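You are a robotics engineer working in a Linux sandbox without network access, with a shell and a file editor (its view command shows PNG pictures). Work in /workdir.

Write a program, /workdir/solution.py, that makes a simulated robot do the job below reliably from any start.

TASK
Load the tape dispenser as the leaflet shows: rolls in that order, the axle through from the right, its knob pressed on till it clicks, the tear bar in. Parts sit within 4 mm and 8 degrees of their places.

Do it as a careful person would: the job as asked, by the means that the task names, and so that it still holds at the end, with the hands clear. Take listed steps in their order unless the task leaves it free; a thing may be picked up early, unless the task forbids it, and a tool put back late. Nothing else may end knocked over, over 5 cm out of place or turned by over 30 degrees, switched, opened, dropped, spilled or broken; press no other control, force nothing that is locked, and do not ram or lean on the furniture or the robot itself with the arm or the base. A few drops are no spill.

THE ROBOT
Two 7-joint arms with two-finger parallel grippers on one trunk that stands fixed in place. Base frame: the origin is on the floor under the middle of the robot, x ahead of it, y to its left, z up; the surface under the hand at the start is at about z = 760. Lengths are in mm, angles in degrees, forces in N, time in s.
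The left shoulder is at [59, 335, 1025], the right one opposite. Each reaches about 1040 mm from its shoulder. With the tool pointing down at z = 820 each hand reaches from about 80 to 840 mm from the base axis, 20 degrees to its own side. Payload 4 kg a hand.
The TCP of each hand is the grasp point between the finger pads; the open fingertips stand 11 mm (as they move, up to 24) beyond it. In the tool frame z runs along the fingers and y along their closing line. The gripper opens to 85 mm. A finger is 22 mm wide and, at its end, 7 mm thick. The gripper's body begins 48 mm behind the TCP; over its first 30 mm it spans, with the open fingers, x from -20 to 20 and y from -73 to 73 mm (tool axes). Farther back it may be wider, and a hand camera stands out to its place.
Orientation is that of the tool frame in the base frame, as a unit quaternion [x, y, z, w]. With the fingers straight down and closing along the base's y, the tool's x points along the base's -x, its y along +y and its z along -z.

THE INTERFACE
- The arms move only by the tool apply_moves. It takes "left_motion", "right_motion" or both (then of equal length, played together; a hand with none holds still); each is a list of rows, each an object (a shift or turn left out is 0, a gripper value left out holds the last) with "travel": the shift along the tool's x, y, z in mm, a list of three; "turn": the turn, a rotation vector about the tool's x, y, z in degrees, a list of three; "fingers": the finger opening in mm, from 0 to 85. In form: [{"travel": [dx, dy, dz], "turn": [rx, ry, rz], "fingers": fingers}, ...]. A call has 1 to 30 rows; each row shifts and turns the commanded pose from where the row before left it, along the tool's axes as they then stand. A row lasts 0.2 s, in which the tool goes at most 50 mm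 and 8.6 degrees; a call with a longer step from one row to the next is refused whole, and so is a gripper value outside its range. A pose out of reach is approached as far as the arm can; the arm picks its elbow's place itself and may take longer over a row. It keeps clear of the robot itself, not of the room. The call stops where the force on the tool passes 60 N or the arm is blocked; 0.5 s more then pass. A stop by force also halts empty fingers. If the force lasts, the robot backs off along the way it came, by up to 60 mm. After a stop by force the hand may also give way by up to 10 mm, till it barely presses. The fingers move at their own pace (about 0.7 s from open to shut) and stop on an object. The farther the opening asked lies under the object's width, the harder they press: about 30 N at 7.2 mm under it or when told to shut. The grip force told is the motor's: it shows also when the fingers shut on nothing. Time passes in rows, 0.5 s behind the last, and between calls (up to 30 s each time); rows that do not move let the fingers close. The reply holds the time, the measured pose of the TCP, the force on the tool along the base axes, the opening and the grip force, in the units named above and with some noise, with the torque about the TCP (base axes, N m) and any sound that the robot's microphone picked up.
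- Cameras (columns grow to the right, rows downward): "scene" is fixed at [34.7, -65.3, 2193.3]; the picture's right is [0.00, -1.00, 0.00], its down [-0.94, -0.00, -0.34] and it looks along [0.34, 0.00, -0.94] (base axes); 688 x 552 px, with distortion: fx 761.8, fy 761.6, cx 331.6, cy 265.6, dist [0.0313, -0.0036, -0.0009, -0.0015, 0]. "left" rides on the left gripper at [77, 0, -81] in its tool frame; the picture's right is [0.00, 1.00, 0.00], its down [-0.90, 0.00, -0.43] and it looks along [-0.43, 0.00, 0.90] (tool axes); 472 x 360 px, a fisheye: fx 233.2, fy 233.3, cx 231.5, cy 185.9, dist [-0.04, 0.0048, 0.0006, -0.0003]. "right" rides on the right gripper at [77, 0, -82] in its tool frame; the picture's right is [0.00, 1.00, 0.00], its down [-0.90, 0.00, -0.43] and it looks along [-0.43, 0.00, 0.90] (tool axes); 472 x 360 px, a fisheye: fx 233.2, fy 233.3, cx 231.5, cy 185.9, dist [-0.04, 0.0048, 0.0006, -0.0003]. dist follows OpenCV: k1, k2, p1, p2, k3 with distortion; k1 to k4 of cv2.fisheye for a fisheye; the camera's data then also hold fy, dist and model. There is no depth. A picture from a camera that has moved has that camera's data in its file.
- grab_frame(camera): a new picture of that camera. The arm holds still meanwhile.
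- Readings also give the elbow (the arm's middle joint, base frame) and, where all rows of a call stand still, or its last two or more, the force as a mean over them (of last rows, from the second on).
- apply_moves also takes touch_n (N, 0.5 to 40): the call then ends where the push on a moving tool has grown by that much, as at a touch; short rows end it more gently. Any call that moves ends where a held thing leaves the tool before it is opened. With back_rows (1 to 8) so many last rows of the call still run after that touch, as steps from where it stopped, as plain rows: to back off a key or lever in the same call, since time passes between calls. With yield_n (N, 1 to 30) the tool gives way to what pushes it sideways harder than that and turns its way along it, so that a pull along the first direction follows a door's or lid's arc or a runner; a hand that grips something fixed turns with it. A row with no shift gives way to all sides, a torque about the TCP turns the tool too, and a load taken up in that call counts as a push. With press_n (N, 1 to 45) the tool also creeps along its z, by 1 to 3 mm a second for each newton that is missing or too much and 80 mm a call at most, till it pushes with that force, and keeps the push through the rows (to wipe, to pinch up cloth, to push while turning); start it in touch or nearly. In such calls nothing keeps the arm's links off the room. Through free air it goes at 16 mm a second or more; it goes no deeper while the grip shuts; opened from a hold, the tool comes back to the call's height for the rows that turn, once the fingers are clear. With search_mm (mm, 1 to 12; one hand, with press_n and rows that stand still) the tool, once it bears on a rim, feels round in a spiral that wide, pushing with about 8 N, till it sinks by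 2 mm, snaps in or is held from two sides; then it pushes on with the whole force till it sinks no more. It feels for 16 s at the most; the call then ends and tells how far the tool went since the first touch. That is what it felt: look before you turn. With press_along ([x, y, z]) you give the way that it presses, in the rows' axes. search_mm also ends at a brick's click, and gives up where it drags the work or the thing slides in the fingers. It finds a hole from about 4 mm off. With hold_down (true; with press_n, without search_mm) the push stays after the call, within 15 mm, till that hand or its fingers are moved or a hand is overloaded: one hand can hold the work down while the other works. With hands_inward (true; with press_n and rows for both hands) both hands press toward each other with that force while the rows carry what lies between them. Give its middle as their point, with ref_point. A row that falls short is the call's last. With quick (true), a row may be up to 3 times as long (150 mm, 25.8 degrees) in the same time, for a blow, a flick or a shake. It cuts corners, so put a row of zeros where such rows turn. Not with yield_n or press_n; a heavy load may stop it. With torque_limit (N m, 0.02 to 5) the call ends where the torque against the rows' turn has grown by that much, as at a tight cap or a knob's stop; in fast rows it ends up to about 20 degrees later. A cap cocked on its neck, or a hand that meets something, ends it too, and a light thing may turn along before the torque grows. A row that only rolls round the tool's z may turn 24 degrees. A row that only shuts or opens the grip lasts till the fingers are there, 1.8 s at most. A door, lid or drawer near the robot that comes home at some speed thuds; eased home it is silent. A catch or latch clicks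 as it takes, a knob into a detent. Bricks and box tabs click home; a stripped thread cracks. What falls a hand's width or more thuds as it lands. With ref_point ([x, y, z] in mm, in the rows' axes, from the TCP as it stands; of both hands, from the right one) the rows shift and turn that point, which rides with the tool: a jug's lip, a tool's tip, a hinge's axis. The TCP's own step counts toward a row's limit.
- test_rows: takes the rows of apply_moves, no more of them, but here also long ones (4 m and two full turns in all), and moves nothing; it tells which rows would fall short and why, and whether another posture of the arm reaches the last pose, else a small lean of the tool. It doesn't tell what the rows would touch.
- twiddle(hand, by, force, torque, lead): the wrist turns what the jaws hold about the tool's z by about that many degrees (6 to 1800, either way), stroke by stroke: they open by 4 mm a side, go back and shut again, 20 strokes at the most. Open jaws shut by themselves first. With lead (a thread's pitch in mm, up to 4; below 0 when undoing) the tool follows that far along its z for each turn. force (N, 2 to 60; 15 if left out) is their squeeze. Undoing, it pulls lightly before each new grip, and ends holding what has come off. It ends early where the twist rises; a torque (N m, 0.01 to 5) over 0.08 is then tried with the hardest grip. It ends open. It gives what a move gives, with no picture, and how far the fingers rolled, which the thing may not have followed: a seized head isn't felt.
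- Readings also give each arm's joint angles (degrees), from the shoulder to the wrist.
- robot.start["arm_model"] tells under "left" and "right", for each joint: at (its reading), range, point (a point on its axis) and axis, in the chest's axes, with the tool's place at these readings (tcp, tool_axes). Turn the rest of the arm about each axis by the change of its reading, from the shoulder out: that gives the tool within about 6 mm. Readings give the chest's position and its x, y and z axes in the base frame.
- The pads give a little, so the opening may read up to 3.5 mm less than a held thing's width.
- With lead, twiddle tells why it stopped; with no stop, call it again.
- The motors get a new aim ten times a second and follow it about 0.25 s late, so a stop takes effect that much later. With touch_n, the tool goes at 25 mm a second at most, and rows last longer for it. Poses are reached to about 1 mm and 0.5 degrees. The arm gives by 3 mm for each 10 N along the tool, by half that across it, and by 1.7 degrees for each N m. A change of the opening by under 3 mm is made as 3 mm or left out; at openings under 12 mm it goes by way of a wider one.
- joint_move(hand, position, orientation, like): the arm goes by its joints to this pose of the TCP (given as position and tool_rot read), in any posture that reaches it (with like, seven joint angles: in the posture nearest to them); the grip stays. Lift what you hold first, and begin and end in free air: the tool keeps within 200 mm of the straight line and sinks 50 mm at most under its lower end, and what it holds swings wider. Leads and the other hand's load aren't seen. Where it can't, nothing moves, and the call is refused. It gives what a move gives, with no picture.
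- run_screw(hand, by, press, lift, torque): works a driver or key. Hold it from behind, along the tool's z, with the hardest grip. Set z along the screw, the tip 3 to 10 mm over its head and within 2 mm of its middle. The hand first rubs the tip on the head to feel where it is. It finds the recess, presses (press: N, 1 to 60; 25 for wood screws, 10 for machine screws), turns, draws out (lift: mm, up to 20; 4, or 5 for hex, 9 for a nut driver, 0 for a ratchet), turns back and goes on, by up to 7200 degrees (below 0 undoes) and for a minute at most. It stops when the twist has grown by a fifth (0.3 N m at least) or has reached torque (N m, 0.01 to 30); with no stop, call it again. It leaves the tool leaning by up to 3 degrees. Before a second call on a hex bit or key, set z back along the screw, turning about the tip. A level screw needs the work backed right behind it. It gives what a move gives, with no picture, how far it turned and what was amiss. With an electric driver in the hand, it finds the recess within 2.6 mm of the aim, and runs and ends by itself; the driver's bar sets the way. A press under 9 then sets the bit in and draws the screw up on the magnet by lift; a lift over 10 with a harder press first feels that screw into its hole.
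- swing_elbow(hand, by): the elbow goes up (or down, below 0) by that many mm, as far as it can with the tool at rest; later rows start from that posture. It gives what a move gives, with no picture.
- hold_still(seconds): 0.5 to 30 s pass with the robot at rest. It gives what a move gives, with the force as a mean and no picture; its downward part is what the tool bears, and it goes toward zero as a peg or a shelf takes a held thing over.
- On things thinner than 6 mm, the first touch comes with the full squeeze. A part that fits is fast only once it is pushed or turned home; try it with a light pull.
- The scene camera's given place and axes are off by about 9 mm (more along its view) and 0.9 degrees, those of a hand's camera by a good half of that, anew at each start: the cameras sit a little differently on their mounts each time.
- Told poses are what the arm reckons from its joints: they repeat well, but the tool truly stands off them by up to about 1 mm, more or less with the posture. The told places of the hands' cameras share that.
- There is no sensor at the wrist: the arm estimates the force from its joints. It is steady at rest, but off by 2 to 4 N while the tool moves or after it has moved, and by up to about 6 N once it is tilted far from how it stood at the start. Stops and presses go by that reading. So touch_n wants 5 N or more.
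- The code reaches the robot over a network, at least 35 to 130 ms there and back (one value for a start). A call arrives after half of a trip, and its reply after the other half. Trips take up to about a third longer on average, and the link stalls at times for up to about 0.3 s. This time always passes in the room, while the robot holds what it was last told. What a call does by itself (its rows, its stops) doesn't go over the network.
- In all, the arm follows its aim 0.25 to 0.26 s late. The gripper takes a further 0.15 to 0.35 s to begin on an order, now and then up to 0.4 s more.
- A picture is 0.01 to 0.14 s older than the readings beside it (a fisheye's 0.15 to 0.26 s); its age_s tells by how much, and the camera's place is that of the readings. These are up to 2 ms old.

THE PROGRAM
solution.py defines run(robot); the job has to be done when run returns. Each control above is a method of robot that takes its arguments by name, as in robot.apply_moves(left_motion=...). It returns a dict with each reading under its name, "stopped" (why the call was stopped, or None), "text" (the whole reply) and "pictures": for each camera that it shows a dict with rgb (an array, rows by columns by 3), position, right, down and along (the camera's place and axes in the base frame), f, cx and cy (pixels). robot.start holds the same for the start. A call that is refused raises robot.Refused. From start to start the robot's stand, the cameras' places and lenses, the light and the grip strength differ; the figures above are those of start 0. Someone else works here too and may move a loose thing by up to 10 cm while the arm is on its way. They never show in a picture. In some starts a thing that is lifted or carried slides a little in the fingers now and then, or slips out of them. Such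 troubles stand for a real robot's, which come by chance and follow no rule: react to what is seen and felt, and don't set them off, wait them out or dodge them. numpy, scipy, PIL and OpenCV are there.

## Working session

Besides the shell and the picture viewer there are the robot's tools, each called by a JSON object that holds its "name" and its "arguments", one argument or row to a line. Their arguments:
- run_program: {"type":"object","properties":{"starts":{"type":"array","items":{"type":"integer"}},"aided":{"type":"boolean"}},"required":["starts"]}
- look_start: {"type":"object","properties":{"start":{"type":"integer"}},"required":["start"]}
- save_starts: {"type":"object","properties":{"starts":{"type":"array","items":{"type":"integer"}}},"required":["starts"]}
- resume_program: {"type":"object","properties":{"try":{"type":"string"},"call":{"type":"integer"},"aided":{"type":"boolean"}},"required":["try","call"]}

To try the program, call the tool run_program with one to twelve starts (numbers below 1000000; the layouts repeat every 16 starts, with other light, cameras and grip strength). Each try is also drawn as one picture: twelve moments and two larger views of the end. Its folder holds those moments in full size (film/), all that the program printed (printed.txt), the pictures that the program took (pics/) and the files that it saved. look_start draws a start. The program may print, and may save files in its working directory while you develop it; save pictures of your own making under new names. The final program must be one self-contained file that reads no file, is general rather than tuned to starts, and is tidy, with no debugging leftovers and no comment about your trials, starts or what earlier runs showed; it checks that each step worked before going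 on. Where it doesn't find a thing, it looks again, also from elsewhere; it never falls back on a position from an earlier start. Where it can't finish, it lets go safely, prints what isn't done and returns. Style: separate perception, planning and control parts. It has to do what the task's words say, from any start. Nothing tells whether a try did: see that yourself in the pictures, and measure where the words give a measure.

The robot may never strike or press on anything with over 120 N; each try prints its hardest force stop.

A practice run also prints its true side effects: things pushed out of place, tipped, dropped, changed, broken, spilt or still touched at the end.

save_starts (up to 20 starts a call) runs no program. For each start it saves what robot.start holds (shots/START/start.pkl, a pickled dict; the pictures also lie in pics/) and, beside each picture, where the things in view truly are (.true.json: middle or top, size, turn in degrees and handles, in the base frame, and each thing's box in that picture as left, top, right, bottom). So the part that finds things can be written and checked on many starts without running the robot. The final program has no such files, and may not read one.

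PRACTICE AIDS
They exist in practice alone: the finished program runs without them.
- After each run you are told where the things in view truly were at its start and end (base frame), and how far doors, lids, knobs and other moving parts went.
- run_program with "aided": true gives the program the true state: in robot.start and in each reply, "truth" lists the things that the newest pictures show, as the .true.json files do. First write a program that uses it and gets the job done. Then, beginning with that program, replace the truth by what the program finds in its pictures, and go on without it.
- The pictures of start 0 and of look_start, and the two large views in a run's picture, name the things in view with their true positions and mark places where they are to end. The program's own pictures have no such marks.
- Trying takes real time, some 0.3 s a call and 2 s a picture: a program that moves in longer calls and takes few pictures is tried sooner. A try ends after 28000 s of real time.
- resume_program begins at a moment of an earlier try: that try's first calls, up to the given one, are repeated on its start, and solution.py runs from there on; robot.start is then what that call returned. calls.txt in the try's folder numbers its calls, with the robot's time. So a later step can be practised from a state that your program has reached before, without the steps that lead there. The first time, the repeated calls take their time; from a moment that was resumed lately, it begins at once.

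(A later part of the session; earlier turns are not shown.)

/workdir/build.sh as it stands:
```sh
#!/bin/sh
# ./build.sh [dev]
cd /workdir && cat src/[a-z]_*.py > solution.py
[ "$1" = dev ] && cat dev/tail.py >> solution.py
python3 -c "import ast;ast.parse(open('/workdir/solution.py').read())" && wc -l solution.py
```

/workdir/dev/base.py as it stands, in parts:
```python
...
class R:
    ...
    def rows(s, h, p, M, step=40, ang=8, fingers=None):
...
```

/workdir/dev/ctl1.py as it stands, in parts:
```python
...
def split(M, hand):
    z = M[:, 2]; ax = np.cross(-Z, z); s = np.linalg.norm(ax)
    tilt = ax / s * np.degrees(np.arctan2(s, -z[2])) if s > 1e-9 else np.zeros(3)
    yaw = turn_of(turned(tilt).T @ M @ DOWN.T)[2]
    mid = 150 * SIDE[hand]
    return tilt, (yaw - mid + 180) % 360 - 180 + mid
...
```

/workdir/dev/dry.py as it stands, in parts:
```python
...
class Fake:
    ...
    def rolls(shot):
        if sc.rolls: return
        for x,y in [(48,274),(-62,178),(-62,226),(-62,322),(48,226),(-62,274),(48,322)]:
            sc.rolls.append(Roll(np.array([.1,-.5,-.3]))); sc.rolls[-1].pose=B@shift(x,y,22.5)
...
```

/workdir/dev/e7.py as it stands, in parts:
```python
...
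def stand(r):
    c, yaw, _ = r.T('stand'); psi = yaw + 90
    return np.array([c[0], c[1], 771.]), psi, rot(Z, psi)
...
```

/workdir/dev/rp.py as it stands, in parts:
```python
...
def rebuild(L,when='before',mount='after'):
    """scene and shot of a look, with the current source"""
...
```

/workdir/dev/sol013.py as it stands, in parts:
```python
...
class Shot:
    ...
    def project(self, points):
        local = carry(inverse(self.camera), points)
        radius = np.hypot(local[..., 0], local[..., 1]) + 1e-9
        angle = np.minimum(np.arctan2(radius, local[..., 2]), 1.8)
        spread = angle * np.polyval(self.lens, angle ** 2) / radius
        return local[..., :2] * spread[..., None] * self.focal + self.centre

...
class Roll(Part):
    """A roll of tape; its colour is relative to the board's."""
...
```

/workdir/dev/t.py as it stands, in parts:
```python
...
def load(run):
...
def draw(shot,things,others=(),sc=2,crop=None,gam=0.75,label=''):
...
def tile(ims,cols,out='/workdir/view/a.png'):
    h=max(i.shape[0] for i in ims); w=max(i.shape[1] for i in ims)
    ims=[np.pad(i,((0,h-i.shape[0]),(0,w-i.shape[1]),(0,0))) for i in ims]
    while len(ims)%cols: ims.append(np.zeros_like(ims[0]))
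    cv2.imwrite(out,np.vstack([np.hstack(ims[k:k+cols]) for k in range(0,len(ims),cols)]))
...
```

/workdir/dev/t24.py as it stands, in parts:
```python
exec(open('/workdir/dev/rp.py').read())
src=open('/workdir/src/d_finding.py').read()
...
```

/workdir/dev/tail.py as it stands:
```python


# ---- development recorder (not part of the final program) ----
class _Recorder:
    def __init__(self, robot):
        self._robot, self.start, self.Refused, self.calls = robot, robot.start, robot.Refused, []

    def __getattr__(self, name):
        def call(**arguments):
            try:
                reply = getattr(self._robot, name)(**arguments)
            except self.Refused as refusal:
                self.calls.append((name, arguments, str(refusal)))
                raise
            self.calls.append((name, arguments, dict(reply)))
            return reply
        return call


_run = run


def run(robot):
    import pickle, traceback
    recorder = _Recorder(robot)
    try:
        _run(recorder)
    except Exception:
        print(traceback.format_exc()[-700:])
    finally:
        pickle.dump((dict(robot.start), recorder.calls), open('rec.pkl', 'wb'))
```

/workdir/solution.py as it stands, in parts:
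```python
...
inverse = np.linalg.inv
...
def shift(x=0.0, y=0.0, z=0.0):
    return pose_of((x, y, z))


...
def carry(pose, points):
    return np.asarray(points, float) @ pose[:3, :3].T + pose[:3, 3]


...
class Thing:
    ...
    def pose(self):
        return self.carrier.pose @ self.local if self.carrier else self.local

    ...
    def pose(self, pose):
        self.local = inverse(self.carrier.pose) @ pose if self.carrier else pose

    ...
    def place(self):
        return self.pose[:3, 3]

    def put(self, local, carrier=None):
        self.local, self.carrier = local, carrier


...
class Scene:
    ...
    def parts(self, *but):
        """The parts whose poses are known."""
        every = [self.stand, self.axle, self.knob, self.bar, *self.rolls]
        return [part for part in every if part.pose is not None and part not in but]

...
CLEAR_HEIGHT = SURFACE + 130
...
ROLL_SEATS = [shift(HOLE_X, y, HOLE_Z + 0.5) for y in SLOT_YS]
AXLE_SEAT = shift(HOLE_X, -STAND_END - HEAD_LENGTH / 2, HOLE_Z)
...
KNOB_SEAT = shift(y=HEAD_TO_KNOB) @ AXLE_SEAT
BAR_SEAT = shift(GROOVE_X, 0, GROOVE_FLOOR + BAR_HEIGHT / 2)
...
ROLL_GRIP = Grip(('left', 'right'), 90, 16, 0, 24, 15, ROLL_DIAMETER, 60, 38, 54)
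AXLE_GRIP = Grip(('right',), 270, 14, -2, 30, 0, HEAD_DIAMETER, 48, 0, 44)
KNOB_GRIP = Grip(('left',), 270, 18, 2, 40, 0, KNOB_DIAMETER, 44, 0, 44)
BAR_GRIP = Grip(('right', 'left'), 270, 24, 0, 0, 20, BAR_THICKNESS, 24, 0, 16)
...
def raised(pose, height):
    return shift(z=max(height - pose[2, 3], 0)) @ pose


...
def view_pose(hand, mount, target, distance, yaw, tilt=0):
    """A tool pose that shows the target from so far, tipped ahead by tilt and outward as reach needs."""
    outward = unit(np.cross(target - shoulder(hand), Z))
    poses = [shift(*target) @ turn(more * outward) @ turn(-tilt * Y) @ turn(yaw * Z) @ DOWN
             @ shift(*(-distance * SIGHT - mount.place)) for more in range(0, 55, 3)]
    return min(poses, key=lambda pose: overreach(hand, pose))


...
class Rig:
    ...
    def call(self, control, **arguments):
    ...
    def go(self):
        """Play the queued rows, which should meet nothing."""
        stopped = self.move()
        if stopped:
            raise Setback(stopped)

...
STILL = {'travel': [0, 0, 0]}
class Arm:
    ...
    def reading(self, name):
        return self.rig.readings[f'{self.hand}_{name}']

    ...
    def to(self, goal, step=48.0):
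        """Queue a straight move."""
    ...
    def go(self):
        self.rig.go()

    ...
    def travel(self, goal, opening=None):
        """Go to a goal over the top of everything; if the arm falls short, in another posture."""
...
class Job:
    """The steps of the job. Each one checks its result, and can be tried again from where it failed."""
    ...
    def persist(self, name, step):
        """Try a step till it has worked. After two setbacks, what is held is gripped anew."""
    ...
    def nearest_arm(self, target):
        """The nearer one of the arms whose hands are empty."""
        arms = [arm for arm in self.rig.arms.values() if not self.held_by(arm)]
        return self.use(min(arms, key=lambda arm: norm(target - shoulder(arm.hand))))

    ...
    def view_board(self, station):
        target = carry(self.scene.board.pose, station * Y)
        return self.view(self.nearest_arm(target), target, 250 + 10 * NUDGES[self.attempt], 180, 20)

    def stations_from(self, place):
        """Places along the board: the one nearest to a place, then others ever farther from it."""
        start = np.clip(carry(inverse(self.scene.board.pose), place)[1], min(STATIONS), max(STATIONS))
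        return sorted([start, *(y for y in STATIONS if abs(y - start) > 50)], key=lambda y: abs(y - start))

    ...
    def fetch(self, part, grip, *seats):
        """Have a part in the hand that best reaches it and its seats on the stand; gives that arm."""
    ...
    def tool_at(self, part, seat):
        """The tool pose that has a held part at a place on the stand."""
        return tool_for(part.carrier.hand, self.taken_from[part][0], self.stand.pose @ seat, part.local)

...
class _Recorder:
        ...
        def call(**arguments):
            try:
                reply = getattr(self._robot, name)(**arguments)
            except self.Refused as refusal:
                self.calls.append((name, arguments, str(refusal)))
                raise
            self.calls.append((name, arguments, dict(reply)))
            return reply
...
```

```bash
cd /workdir && cat > dev/e9.py <<'E'


def run(robot):
    import pickle, traceback
    job = Job(robot)
    job.persist('s', job.find_stand)
    job.persist('o', job.read_order)
    sc = job.scene
    rng = np.random.default_rng(int(abs(job.left.mount.place.sum() * 1e4 + sc.stand.place.sum() * 1e3)) % 100000)
    log = []
    names = dict(zip(job.order, 'teal yellow purple red green orange blue'.split()))
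    def raw(arm):
        r = job.rig.call('grab_frame', camera=arm.hand)
        return dict(picture=r['pictures'][arm.hand], tool=arm.pose, opening=arm.reading('width'), hand=arm.hand, truth=r.get('truth'))
    def state():
        return dict(board=sc.board.pose, parts=[dict(name=p.name, label=names.get(p, p.name), pose=p.pose.copy(), local=p.local.copy(), carrier=getattr(p.carrier, 'name', None), colour=getattr(p, 'colour', None)) for p in sc.parts()], mounts={h: a.mount.pose.copy() for h, a in job.rig.arms.items()})
    slots = rng.permutation(7)[:3]
    todo = [(job.order[s], ROLL_GRIP, ROLL_SEATS[s], names[job.order[s]] + ' tape roll') for s in slots]
    todo += [(sc.knob, KNOB_GRIP, KNOB_SEAT, 'knob'), (sc.bar, BAR_GRIP, BAR_SEAT, 'tear bar'), (sc.axle, AXLE_GRIP, shift(0, -45, 0) @ AXLE_SEAT, 'axle')]
    for part, grip, seat, name in todo:
        try:
            arm = job.fetch(part, grip, seat)
            goal = job.tool_at(part, shift(z=50) @ seat)
            arm.to(raised(goal, CLEAR_HEIGHT))
            k = int(rng.integers(0, max(len(arm.rows) - 2, 1)))
            arm.rows[k]['fingers'] = 70
            n = len(arm.rows)
            arm.rows += [STILL] * 6
            arm.go()
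            last = (part.pose)[:3, 3]
            part.put(None)
            entry = dict(name=name, colour=getattr(part, 'colour', None), state=state(), far=[], near=[])
            log.append(entry)
            true = None
            for station in job.stations_from((last + job.taken_from[part][1][:3, 3]) / 2)[:4]:
                job.view_board(station)
                entry['far'].append(raw(job.busy))
                hit = [t for t in entry['far'][-1]['truth'] if name in t['name']]
                if hit and abs(carry(inverse(sc.board.pose), hit[0]['centre'])[1] - station) < 110:
                    true = hit[0]
                    break
            print(name, k, n, true and (np.round(carry(inverse(sc.board.pose), true['centre'])), true['yaw'], true.get('tilt')))
            if true and true['centre'][2] > 700:
                target = np.array(true['centre']) + rng.normal(0, 3, 3)
                arm = job.nearest_arm(target)
                for yaw in (250, 110):
                    arm.travel(view_pose(arm.hand, arm.mount, target, 190, yaw))
                    entry['near'].append(raw(arm))
        except Setback as s:
            print(name, 'setback', s)
    pickle.dump(log, open('log.pkl', 'wb'))
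E
./build.sh && cat dev/e9.py >> solution.py && echo ok
```

```text
1401 solution.py
ok
```

{"name": "run_program", "arguments": {
  "starts": [0,1,2,3,4,5,6,7],
  "aided": true
}}

```text
start 0: the program ran to its end; ended at 198 s after 107 calls; force stops 0; side effects: none; picture: runs/015_start0/film.png
truly, at the start (base frame, mm): teal tape roll middle [623.0, 144.0, 794.0], turned 0.0 degrees; yellow tape roll middle [513.0, 48.0, 794.0], turned 0.0 degrees; purple tape roll middle [513.0, 96.0, 794.0], turned 0.0 degrees; red tape roll middle [513.0, 192.0, 794.0], turned 0.0 degrees; green tape roll middle [623.0, 96.0, 794.0], turned 0.0 degrees; orange tape roll middle [513.0, 144.0, 794.0], turned 0.0 degrees; blue tape roll middle [623.0, 192.0, 794.0], turned 0.0 degrees; wooden axle middle [513.0, -390.0, 796.0], turned 0.0 degrees; tear bar middle [500.0, -150.0, 783.0], turned -90.0 degrees; red axle knob middle [514.0, -10.0, 785.0], turned 180.0 degrees; black tape roll middle [513.0, 240.0, 794.0], turned 0.0 degrees; pink tape roll middle [623.0, 240.0, 794.0], turned 0.0 degrees; tape project board middle [575.0, -130.0, 776.0], turned -90.0 degrees; tape stand middle [607.0, -110.0, 799.0], turned -90.0 degrees; tape dispenser leaflet middle [782.0, 250.0, 893.0], turned -90.0 degrees; green marker middle [775.0, -140.0, 789.0], turned -179.0 degrees
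truly, at the end (base frame, mm): teal tape roll middle [623.0, 144.0, 794.0], turned 0.0 degrees; yellow tape roll middle [513.0, 48.0, 794.0], turned 0.0 degrees; purple tape roll middle [514.0, 96.0, 794.0], turned -1.0 degrees; red tape roll middle [545.0, 18.0, 778.0], turned -35.0 degrees; green tape roll middle [623.0, 96.0, 794.0], turned 0.0 degrees; orange tape roll middle [598.0, 24.0, 794.0], turned 178.0 degrees; blue tape roll middle [623.0, 192.0, 794.0], turned 0.0 degrees; wooden axle middle [532.0, -270.0, 782.0], turned -172.0 degrees; tear bar middle [500.0, -148.0, 783.0], turned -90.0 degrees; red axle knob middle [514.0, -10.0, 785.0], turned 180.0 degrees; tape project board middle [575.0, -130.0, 776.0], turned -90.0 degrees; tape stand middle [607.0, -110.0, 799.0], turned -90.0 degrees; black tape roll middle [513.0, 240.0, 794.0], turned 0.0 degrees; cap of the green marker middle [776.0, -191.0, 790.0], turned -179.0 degrees; cap of the blue marker middle [794.0, -190.0, 790.0], turned 0.0 degrees; green marker middle [775.0, -140.0, 789.0], turned -179.0 degrees
orange tape roll 5 10 (array([ 25., 154.,  22.]), 179.0, 90)
purple tape roll 0 8 (array([-61., 226.,  22.]), -1.0, 90)
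red tape roll 6 10 (array([-30., 148.,   6.]), -35.0, 0)
knob setback the fingers have missed the knob
tear bar 1 5 (array([-76., -18.,  11.]), -90.0, 0)
axle 5 9 (array([ -44., -140.,   10.]), -172.0, 91)

start 1: the program ran to its end; ended at 226 s after 120 calls; force stops 0; side effects: none; picture: runs/015_start1/film.png
truly, at the start (base frame, mm): teal tape roll middle [574.0, 194.0, 794.0], turned 0.0 degrees; yellow tape roll middle [463.0, 98.0, 794.0], turned 0.0 degrees; purple tape roll middle [464.0, 146.0, 794.0], turned 0.0 degrees; red tape roll middle [464.0, 242.0, 794.0], turned 0.0 degrees; green tape roll middle [574.0, 146.0, 794.0], turned 0.0 degrees; orange tape roll middle [464.0, 194.0, 794.0], turned 0.0 degrees; blue tape roll middle [574.0, 242.0, 794.0], turned 0.0 degrees; wooden axle middle [463.0, -340.0, 796.0], turned 0.0 degrees; tear bar middle [450.0, -100.0, 783.0], turned -90.0 degrees; red axle knob middle [464.0, 40.0, 785.0], turned 180.0 degrees; black tape roll middle [464.0, 290.0, 794.0], turned 0.0 degrees; pink tape roll middle [574.0, 290.0, 794.0], turned 0.0 degrees; tape dispenser leaflet middle [732.0, 300.0, 893.0], turned -90.0 degrees; tape stand middle [557.0, -60.0, 799.0], turned -90.0 degrees; tape project board middle [525.0, -80.0, 776.0], turned -90.0 degrees; green marker middle [725.0, -90.0, 789.0], turned -179.0 degrees
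truly, at the end (base frame, mm): teal tape roll middle [574.0, 194.0, 794.0], turned 0.0 degrees; yellow tape roll middle [463.0, 98.0, 794.0], turned 0.0 degrees; purple tape roll middle [467.0, 142.0, 794.0], turned -180.0 degrees; red tape roll middle [541.0, -14.0, 799.0], turned 113.0 degrees; green tape roll middle [574.0, 146.0, 794.0], turned 0.0 degrees; orange tape roll middle [488.0, -23.0, 794.0], turned 0.0 degrees; blue tape roll middle [574.0, 242.0, 794.0], turned 0.0 degrees; wooden axle middle [481.0, -188.0, 782.0], turned 4.0 degrees; tear bar middle [450.0, -99.0, 783.0], turned -90.0 degrees; red axle knob middle [464.0, 41.0, 785.0], turned 179.0 degrees; tape project board middle [525.0, -80.0, 776.0], turned -90.0 degrees; tape stand middle [557.0, -60.0, 799.0], turned -90.0 degrees; black tape roll middle [464.0, 290.0, 794.0], turned 0.0 degrees; cap of the green marker middle [726.0, -141.0, 790.0], turned -179.0 degrees; pink tape roll middle [574.0, 290.0, 794.0], turned 0.0 degrees; green marker middle [725.0, -90.0, 789.0], turned -179.0 degrees
purple tape roll 0 8 (array([-59., 219.,  22.]), -180.0, 90)
orange tape roll 5 10 (array([-38.,  54.,  22.]), 0.0, 90)
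red tape roll 7 10 (array([15., 63., 27.]), 113.0, 162)
knob 2 6 (array([-62., 118.,  13.]), 179.0, 90)
tear bar 0 5 (array([-76., -22.,  11.]), -90.0, 0)
axle 6 9 (array([ -44., -111.,   10.]), 4.0, 91)

start 2: the program ran to its end; ended at 210 s after 118 calls; force stops 0; side effects: none; picture: runs/015_start2/film.png
truly, at the start (base frame, mm): teal tape roll middle [723.0, 44.0, 794.0], turned 0.0 degrees; yellow tape roll middle [613.0, -52.0, 794.0], turned 0.0 degrees; purple tape roll middle [613.0, -4.0, 794.0], turned 0.0 degrees; red tape roll middle [613.0, 92.0, 794.0], turned 0.0 degrees; green tape roll middle [723.0, -4.0, 794.0], turned 0.0 degrees; orange tape roll middle [613.0, 44.0, 794.0], turned 0.0 degrees; blue tape roll middle [723.0, 92.0, 794.0], turned 0.0 degrees; wooden axle middle [613.0, -491.0, 796.0], turned 0.0 degrees; tear bar middle [600.0, -250.0, 783.0], turned -90.0 degrees; red axle knob middle [614.0, -110.0, 785.0], turned 180.0 degrees; black tape roll middle [614.0, 140.0, 794.0], turned 0.0 degrees; pink tape roll middle [724.0, 140.0, 794.0], turned 0.0 degrees; tape project board middle [675.0, -230.0, 776.0], turned -90.0 degrees; tape stand middle [707.0, -210.0, 799.0], turned -90.0 degrees; tape dispenser leaflet middle [882.0, 150.0, 893.0], turned -90.0 degrees
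truly, at the end (base frame, mm): teal tape roll middle [727.0, -15.0, 794.0], turned -1.0 degrees; yellow tape roll middle [613.0, -52.0, 794.0], turned 0.0 degrees; purple tape roll middle [614.0, -4.0, 794.0], turned 0.0 degrees; red tape roll middle [613.0, 92.0, 794.0], turned 0.0 degrees; green tape roll middle [727.0, -87.0, 794.0], turned 179.0 degrees; orange tape roll middle [636.0, -149.0, 794.0], turned 17.0 degrees; blue tape roll middle [723.0, 92.0, 794.0], turned 0.0 degrees; wooden axle middle [641.0, -346.0, 782.0], turned -164.0 degrees; tear bar middle [583.0, -249.0, 777.0], turned -90.0 degrees; red axle knob middle [653.0, -31.0, 782.0], turned -54.0 degrees; tape project board middle [675.0, -230.0, 776.0], turned -90.0 degrees; tape stand middle [707.0, -210.0, 799.0], turned -90.0 degrees; cap of the green marker middle [876.0, -291.0, 790.0], turned -179.0 degrees; green marker middle [875.0, -240.0, 789.0], turned -179.0 degrees; cap of the blue marker middle [894.0, -290.0, 790.0], turned 0.0 degrees; blue marker middle [893.0, -239.0, 790.0], turned 0.0 degrees
orange tape roll 6 10 (array([-54.,  75.,  23.]), -163.0, 90)
green tape roll 3 8 (array([ 51., 142.,  23.]), 179.0, 90)
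teal tape roll 3 7 (array([ 51., 214.,  23.]), -1.0, 90)
knob 2 7 (array([-23., 198.,  11.]), -54.0, 0)
tear bar 2 5 (array([-92., -21.,   6.]), -90.0, 111)
axle 6 9 (array([ -34., -117.,   11.]), -164.0, 91)

start 3: the program ran to its end; ended at 213 s after 115 calls; force stops 0; side effects: none; picture: runs/015_start3/film.png
truly, at the start (base frame, mm): teal tape roll middle [623.0, 94.0, 794.0], turned 0.0 degrees; yellow tape roll middle [513.0, -2.0, 794.0], turned 0.0 degrees; purple tape roll middle [513.0, 46.0, 794.0], turned 0.0 degrees; red tape roll middle [514.0, 142.0, 794.0], turned 0.0 degrees; green tape roll middle [623.0, 46.0, 794.0], turned 0.0 degrees; orange tape roll middle [513.0, 94.0, 794.0], turned 0.0 degrees; blue tape roll middle [624.0, 142.0, 794.0], turned 0.0 degrees; wooden axle middle [513.0, -441.0, 796.0], turned 0.0 degrees; tear bar middle [500.0, -200.0, 783.0], turned -90.0 degrees; red axle knob middle [514.0, -60.0, 785.0], turned 180.0 degrees; black tape roll middle [514.0, 190.0, 794.0], turned 0.0 degrees; pink tape roll middle [624.0, 190.0, 794.0], turned 0.0 degrees; tape project board middle [575.0, -180.0, 776.0], turned -90.0 degrees; tape stand middle [607.0, -160.0, 799.0], turned -90.0 degrees; tape dispenser leaflet middle [782.0, 200.0, 893.0], turned -90.0 degrees
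truly, at the end (base frame, mm): teal tape roll middle [624.0, 94.0, 794.0], turned 6.0 degrees; yellow tape roll middle [513.0, -2.0, 794.0], turned 0.0 degrees; purple tape roll middle [513.0, 46.0, 794.0], turned 0.0 degrees; red tape roll middle [514.0, 142.0, 794.0], turned 0.0 degrees; green tape roll middle [623.0, 46.0, 794.0], turned 0.0 degrees; orange tape roll middle [577.0, -23.0, 794.0], turned -180.0 degrees; blue tape roll middle [656.0, -101.0, 791.0], turned -109.0 degrees; wooden axle middle [513.0, -442.0, 796.0], turned -180.0 degrees; tear bar middle [486.0, -199.0, 778.0], turned -90.0 degrees; red axle knob middle [515.0, -64.0, 785.0], turned 0.0 degrees; black tape roll middle [514.0, 190.0, 794.0], turned 0.0 degrees; tape project board middle [575.0, -180.0, 776.0], turned -90.0 degrees; tape stand middle [607.0, -160.0, 799.0], turned -90.0 degrees; pink tape roll middle [624.0, 190.0, 794.0], turned 0.0 degrees; cap of the green marker middle [776.0, -241.0, 790.0], turned -179.0 degrees; cap of the blue marker middle [794.0, -240.0, 790.0], turned 0.0 degrees
orange tape roll 5 10 (array([  3., 157.,  23.]), -180.0, 90)
teal tape roll 0 7 (array([ 50., 274.,  23.]), 6.0, 90)
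blue tape roll 7 11 (array([82., 79., 20.]), -109.0, 37)
knob 2 6 (array([-59., 116.,  14.]), 0.0, 90)
tear bar 2 5 (array([-88., -19.,   7.]), -90.0, 115)
axle 0 9 (array([ -61., -262.,   25.]), -180.0, 90)

start 4: the program ran to its end; ended at 202 s after 119 calls; force stops 0; side effects: none; picture: runs/015_start4/film.png
truly, at the start (base frame, mm): teal tape roll middle [724.0, 194.0, 794.0], turned 0.0 degrees; yellow tape roll middle [613.0, 98.0, 794.0], turned 0.0 degrees; purple tape roll middle [614.0, 146.0, 794.0], turned 0.0 degrees; red tape roll middle [614.0, 242.0, 794.0], turned 0.0 degrees; green tape roll middle [724.0, 146.0, 794.0], turned 0.0 degrees; orange tape roll middle [614.0, 194.0, 794.0], turned 0.0 degrees; blue tape roll middle [724.0, 242.0, 794.0], turned 0.0 degrees; wooden axle middle [613.0, -341.0, 796.0], turned 0.0 degrees; tear bar middle [600.0, -100.0, 783.0], turned -90.0 degrees; red axle knob middle [614.0, 40.0, 785.0], turned 180.0 degrees; tape project board middle [675.0, -80.0, 776.0], turned -90.0 degrees; tape stand middle [707.0, -60.0, 799.0], turned -90.0 degrees; black tape roll middle [614.0, 290.0, 794.0], turned 0.0 degrees; pink tape roll middle [724.0, 290.0, 794.0], turned 0.0 degrees; green marker middle [875.0, -90.0, 789.0], turned -179.0 degrees; blue marker middle [893.0, -89.0, 790.0], turned 0.0 degrees
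truly, at the end (base frame, mm): teal tape roll middle [725.0, 167.0, 782.0], turned 90.0 degrees; yellow tape roll middle [613.0, 98.0, 794.0], turned 0.0 degrees; purple tape roll middle [614.0, 147.0, 794.0], turned -179.0 degrees; red tape roll middle [614.0, 242.0, 794.0], turned 0.0 degrees; green tape roll middle [726.0, 135.0, 794.0], turned 176.0 degrees; orange tape roll middle [614.0, 194.0, 794.0], turned 0.0 degrees; blue tape roll middle [745.0, 199.0, 787.0], turned -179.0 degrees; wooden axle middle [619.0, -329.0, 799.0], turned 40.0 degrees; tear bar middle [600.0, -100.0, 783.0], turned -90.0 degrees; red axle knob middle [651.0, 41.0, 785.0], turned -3.0 degrees; tape project board middle [675.0, -80.0, 776.0], turned -90.0 degrees; tape stand middle [707.0, -60.0, 799.0], turned -90.0 degrees; black tape roll middle [614.0, 290.0, 794.0], turned 0.0 degrees; cap of the green marker middle [876.0, -141.0, 790.0], turned -179.0 degrees; cap of the blue marker middle [894.0, -140.0, 790.0], turned 0.0 degrees; cap of the orange marker middle [912.0, -140.0, 790.0], turned 1.0 degrees
truly, parts that move: tuck flap of the marker box turns from 0 (shut) to 90 (open) degrees: 94 at the start, 94 to 94 on the way, 94 at the end
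purple tape roll 1 8 (array([-63., 227.,  22.]), -179.0, 90)
green tape roll 1 8 (array([ 47., 229.,  22.]), -180.0, 90)
blue tape roll 1 11 (array([ 68., 281.,  15.]), -179.0, 155)
knob 3 6 (array([-24., 121.,  13.]), -3.0, 90)
tear bar 0 5 (array([-74., -20.,  11.]), -90.0, 0)
axle 2 9 (array([ -52., -249.,   27.]), 40.0, 93)

start 5: the program ran to its end; ended at 217 s after 116 calls; force stops 0; side effects: none; picture: runs/015_start5/film.png
truly, at the start (base frame, mm): teal tape roll middle [723.0, 94.0, 794.0], turned 0.0 degrees; yellow tape roll middle [613.0, -2.0, 794.0], turned 0.0 degrees; purple tape roll middle [613.0, 46.0, 794.0], turned 0.0 degrees; red tape roll middle [614.0, 142.0, 794.0], turned 0.0 degrees; green tape roll middle [723.0, 46.0, 794.0], turned 0.0 degrees; orange tape roll middle [613.0, 94.0, 794.0], turned 0.0 degrees; blue tape roll middle [724.0, 142.0, 794.0], turned 0.0 degrees; wooden axle middle [613.0, -441.0, 796.0], turned 0.0 degrees; tear bar middle [600.0, -200.0, 783.0], turned -90.0 degrees; red axle knob middle [614.0, -60.0, 785.0], turned 180.0 degrees; black tape roll middle [614.0, 190.0, 794.0], turned 0.0 degrees; pink tape roll middle [724.0, 190.0, 794.0], turned 0.0 degrees; tape project board middle [675.0, -180.0, 776.0], turned -90.0 degrees; tape stand middle [707.0, -160.0, 799.0], turned -90.0 degrees; tape dispenser leaflet middle [882.0, 200.0, 893.0], turned -90.0 degrees
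truly, at the end (base frame, mm): teal tape roll middle [723.0, 94.0, 794.0], turned 0.0 degrees; yellow tape roll middle [613.0, -2.0, 794.0], turned 0.0 degrees; purple tape roll middle [642.0, -53.0, 791.0], turned 108.0 degrees; red tape roll middle [684.0, -10.0, 778.0], turned -91.0 degrees; green tape roll middle [723.0, 46.0, 794.0], turned 0.0 degrees; orange tape roll middle [613.0, 94.0, 794.0], turned 0.0 degrees; blue tape roll middle [738.0, -49.0, 794.0], turned 176.0 degrees; wooden axle middle [651.0, -300.0, 782.0], turned -170.0 degrees; tear bar middle [585.0, -197.0, 778.0], turned -90.0 degrees; red axle knob middle [614.0, -61.0, 785.0], turned 179.0 degrees; tape project board middle [675.0, -180.0, 776.0], turned -90.0 degrees; tape stand middle [707.0, -160.0, 799.0], turned -90.0 degrees; cap of the green marker middle [876.0, -241.0, 790.0], turned -179.0 degrees; green marker middle [875.0, -190.0, 789.0], turned -179.0 degrees; cap of the blue marker middle [894.0, -240.0, 790.0], turned 0.0 degrees; blue marker middle [893.0, -189.0, 790.0], turned 0.0 degrees
blue tape roll 6 11 (array([ 62., 132.,  22.]), 176.0, 90)
red tape roll 6 10 (array([  8., 171.,   6.]), -91.0, 0)
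purple tape roll 4 8 (array([-32., 128.,  18.]), 108.0, 145)
knob setback the fingers have missed the knob
tear bar 2 5 (array([-72., -16.,  18.]), -90.0, 0)
axle 6 9 (array([ -26., -119.,   10.]), -170.0, 91)

start 6: the program ran to its end; ended at 233 s after 120 calls; force stops 0; side effects: none; picture: runs/015_start6/film.png
truly, at the start (base frame, mm): teal tape roll middle [624.0, 144.0, 794.0], turned 0.0 degrees; yellow tape roll middle [513.0, 48.0, 794.0], turned 0.0 degrees; purple tape roll middle [513.0, 96.0, 794.0], turned 0.0 degrees; red tape roll middle [514.0, 192.0, 794.0], turned 0.0 degrees; green tape roll middle [623.0, 96.0, 794.0], turned 0.0 degrees; orange tape roll middle [514.0, 144.0, 794.0], turned 0.0 degrees; blue tape roll middle [624.0, 192.0, 794.0], turned 0.0 degrees; wooden axle middle [513.0, -391.0, 796.0], turned 0.0 degrees; tear bar middle [500.0, -150.0, 783.0], turned -90.0 degrees; red axle knob middle [514.0, -10.0, 785.0], turned 180.0 degrees; black tape roll middle [514.0, 240.0, 794.0], turned 0.0 degrees; tape stand middle [607.0, -110.0, 799.0], turned -90.0 degrees; tape project board middle [575.0, -130.0, 776.0], turned -90.0 degrees; pink tape roll middle [624.0, 240.0, 794.0], turned 0.0 degrees
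truly, at the end (base frame, mm): teal tape roll middle [624.0, 144.0, 794.0], turned 0.0 degrees; yellow tape roll middle [513.0, 48.0, 794.0], turned 0.0 degrees; purple tape roll middle [513.0, 96.0, 794.0], turned 0.0 degrees; red tape roll middle [514.0, 192.0, 794.0], turned 0.0 degrees; green tape roll middle [624.0, 14.0, 778.0], turned -94.0 degrees; orange tape roll middle [525.0, -67.0, 793.0], turned 180.0 degrees; blue tape roll middle [634.0, 116.0, 794.0], turned -179.0 degrees; wooden axle middle [559.0, -306.0, 782.0], turned 4.0 degrees; tear bar middle [500.0, -150.0, 783.0], turned -90.0 degrees; red axle knob middle [515.0, -14.0, 785.0], turned -178.0 degrees; tape project board middle [575.0, -130.0, 776.0], turned -90.0 degrees; tape stand middle [607.0, -110.0, 799.0], turned -90.0 degrees; black tape roll middle [514.0, 240.0, 794.0], turned 0.0 degrees; cap of the green marker middle [776.0, -191.0, 790.0], turned -179.0 degrees; cap of the blue marker middle [794.0, -190.0, 790.0], turned 0.0 degrees; green marker middle [775.0, -140.0, 789.0], turned -179.0 degrees
orange tape roll 7 10 (array([-49.,  64.,  21.]), 180.0, 90)
blue tape roll 4 11 (array([ 55., 247.,  22.]), -179.0, 90)
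green tape roll 4 8 (array([ 50., 145.,   6.]), -94.0, 0)
knob 0 6 (array([-59., 117.,  13.]), -178.0, 90)
tear bar setback the tear bar is not where it was
axle 4 9 (array([ -15., -175.,   10.]), 4.0, 91)

start 7: the program ran to its end; ended at 217 s after 127 calls; force stops 0; side effects: none; picture: runs/015_start7/film.png
truly, at the start (base frame, mm): teal tape roll middle [574.0, 194.0, 794.0], turned 0.0 degrees; yellow tape roll middle [463.0, 98.0, 794.0], turned 0.0 degrees; purple tape roll middle [464.0, 146.0, 794.0], turned 0.0 degrees; red tape roll middle [464.0, 242.0, 794.0], turned 0.0 degrees; green tape roll middle [574.0, 146.0, 794.0], turned 0.0 degrees; orange tape roll middle [464.0, 194.0, 794.0], turned 0.0 degrees; blue tape roll middle [574.0, 242.0, 794.0], turned 0.0 degrees; wooden axle middle [463.0, -340.0, 796.0], turned 0.0 degrees; tear bar middle [450.0, -100.0, 783.0], turned -90.0 degrees; red axle knob middle [464.0, 40.0, 785.0], turned 180.0 degrees; black tape roll middle [464.0, 290.0, 794.0], turned 0.0 degrees; tape stand middle [557.0, -60.0, 799.0], turned -90.0 degrees; tape project board middle [525.0, -80.0, 776.0], turned -90.0 degrees; pink tape roll middle [574.0, 290.0, 794.0], turned 0.0 degrees; tape dispenser leaflet middle [732.0, 300.0, 893.0], turned -90.0 degrees; green marker middle [725.0, -90.0, 789.0], turned -179.0 degrees
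truly, at the end (base frame, mm): teal tape roll middle [574.0, 213.0, 782.0], turned -120.0 degrees; yellow tape roll middle [625.0, 98.0, 794.0], turned -180.0 degrees; purple tape roll middle [464.0, 146.0, 794.0], turned 0.0 degrees; red tape roll middle [464.0, 242.0, 794.0], turned 0.0 degrees; green tape roll middle [576.0, 146.0, 794.0], turned 179.0 degrees; orange tape roll middle [555.0, 65.0, 794.0], turned 1.0 degrees; blue tape roll middle [573.0, 243.0, 794.0], turned 0.0 degrees; wooden axle middle [463.0, -342.0, 796.0], turned 0.0 degrees; tear bar middle [479.0, -85.0, 783.0], turned -90.0 degrees; red axle knob middle [558.0, 116.0, 785.0], turned -75.0 degrees; black tape roll middle [464.0, 290.0, 794.0], turned 0.0 degrees; pink tape roll middle [574.0, 290.0, 794.0], turned 0.0 degrees; tape project board middle [525.0, -80.0, 776.0], turned -90.0 degrees; tape stand middle [557.0, -60.0, 799.0], turned -90.0 degrees; cap of the green marker middle [726.0, -141.0, 790.0], turned -179.0 degrees; cap of the blue marker middle [744.0, -140.0, 790.0], turned 0.0 degrees
orange tape roll 4 10 (array([ 28., 146.,  22.]), 1.0, 90)
teal tape roll 2 7 (array([ 46., 293.,  10.]), -120.0, 10)
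yellow tape roll 1 7 (array([ 97., 179.,  22.]), -180.0, 90)
knob 3 6 (array([ 30., 197.,  13.]), -75.0, 90)
tear bar 1 5 (array([-48.,  -5.,  11.]), -90.0, 0)
axle 0 9 (array([ -63., -262.,   24.]), 0.0, 90)
```

```bash
cd /workdir && ls runs/015_start6/pics | head -80 | tr '\n' ' '; cat > dev/t25.py <<'E'
exec(open('/workdir/dev/rp.py').read())
def entries():
    for k in range(8):
        for e in pickle.load(open(f'/workdir/runs/015_start{k}/log.pkl','rb')):
            e['start']=k
            if e['near']: yield e
def setup(e):
    L=lambda d:dict(before=e['state'],after=e['state'],hand=d['hand'],picture=d['picture'],tool=d['tool'],opening=d['opening'],i=e['start'],stack=e['name'])
    sc,_,by=rebuild(L(e['near'][0]))
    far=[rebuild(L(d))[1] for d in e['far']]; near=[rebuild(L(d))[1] for d in e['near']]
    true=[t for d in e['near']+e['far'][-1:] for t in d['truth'] if e['name'] in t['name']][0]
    if 'roll' in e['name']: part=Roll(e['colour']); sc.rolls.append(part)
    else: part={'knob':sc.knob,'tear bar':sc.bar,'axle':sc.axle}[e['name']]
    return sc,part,far,near,true
def crop(s,p,r,sc_=2,things=(),others=(),label=''):
    im=draw(s,things,others,sc=sc_,label=' '); c=(s.project(np.array(p,float))*sc_).astype(int); r=int(r*sc_)
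    im=np.pad(im,((r,r),(r,r),(0,0)))[max(c[1],0):max(c[1],0)+2*r,max(c[0],0):max(c[0],0)+2*r].copy()
    cv2.putText(im,label,(2,12),0,0.42,(255,255,0),1); return im
E
cat > dev/t26.py <<'E'
exec(open('/workdir/dev/t25.py').read())
ims=[]
for e in entries():
    sc,part,far,near,true=setup(e)
    if e['name']=='tear bar' and e['start'] in (2,3,5,7) or e['name']=='knob' and e['start'] in (2,7):
        ims+=[crop(s,true['centre'],125,1.0,label=f"{e['start']} {e['name']}") for s in far[-1:]+near]
tile(ims,6)
E
python3 dev/t26.py && echo done
```

```text
000_left.json 000_left.png 000_right.json 000_right.png 000_scene.json 000_scene.png 004_left.json 004_left.png 008_right.json 008_right.png 012_right.json 012_right.png 014_right.json 014_right.png 018_left.json 018_left.png 021_left.json 021_left.png 023_left.json 023_left.png 026_left.json 026_left.png 030_right.json 030_right.png 034_left.json 034_left.png 038_right.json 038_right.png 046_right.json 046_right.png 047_right.json 047_right.png 049_right.json 049_right.png 052_right.json 052_right.png 054_right.json 054_right.png 064_left.json 064_left.png 065_left.json 065_left.png 067_left.json 067_left.png 070_left.json 070_left.png 072_left.json 072_left.png 081_right.json 081_right.png 082_right.json 082_right.png 086_left.json 086_left.png 088_left.json 088_left.png 092_right.json 092_right.png 096_left.json 096_left.png 104_right.json 104_right.png 105_right.json 105_right.png 108_right.json 108_right.png 110_right.json 110_right.png 112_right.json 112_right.png 115_right.json 115_right.png 118_left.json 118_left.png 122_right.json 122_right.png 125_left.json 125_left.png 129_right.json 129_right.png done
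```

View /workdir/view/a.png

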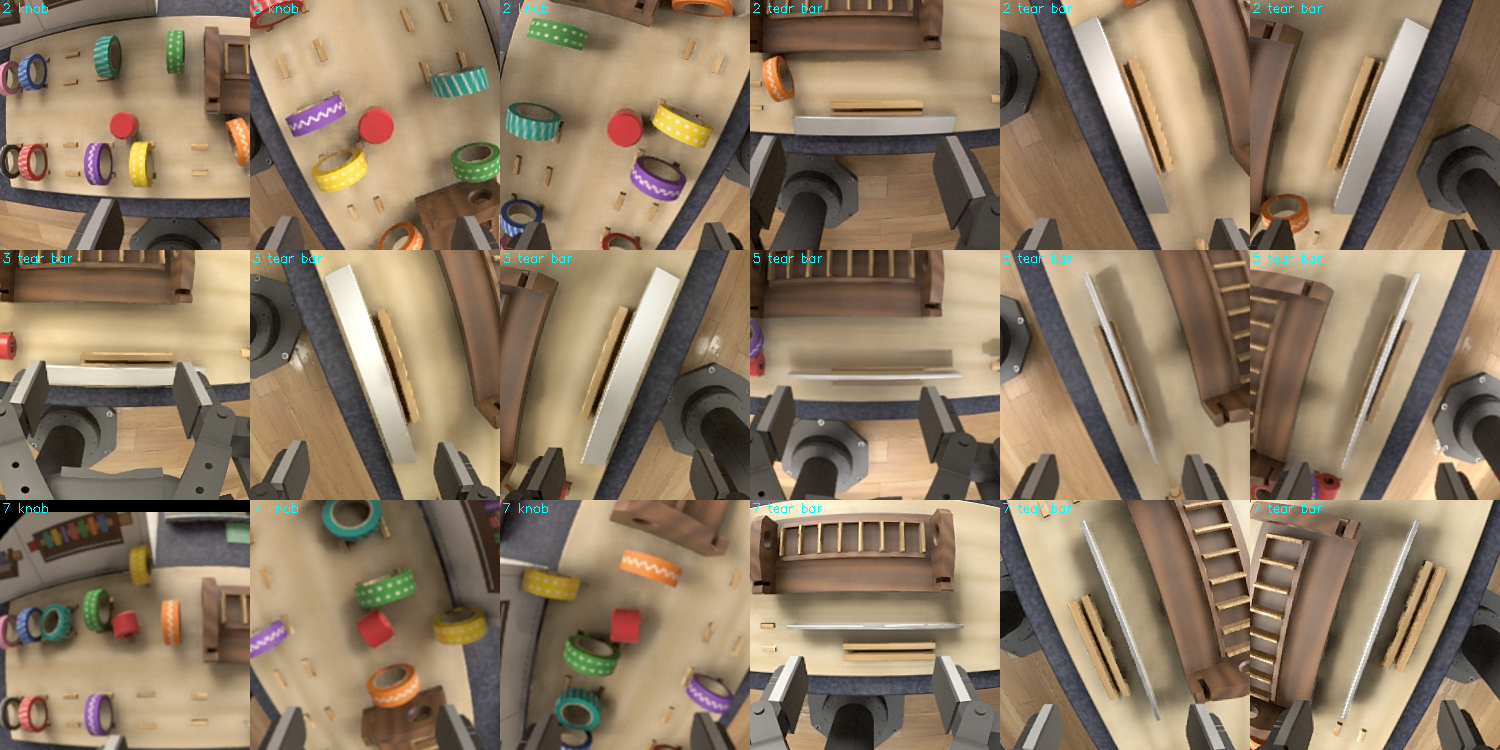

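```bash
cd /workdir
cat > dev/t26.py <<'E'
exec(open('/workdir/dev/t25.py').read())
ims=[]
for e in entries():
    sc,part,far,near,true=setup(e)
    if 'roll' in e['name'] and true['tilt']!=90 or e['start']==7 and 'yellow' in e['name'] or e['start']==4 and 'axle' in e['name']:
        ims+=[crop(s,true['centre'],62,2.0,label=f"{e['start']} {e['name'][:6]} {true['tilt']}") for s in far[-1:]+near]
tile(ims,6)
E
python3 dev/t26.py && echo done
```

```text
done
```

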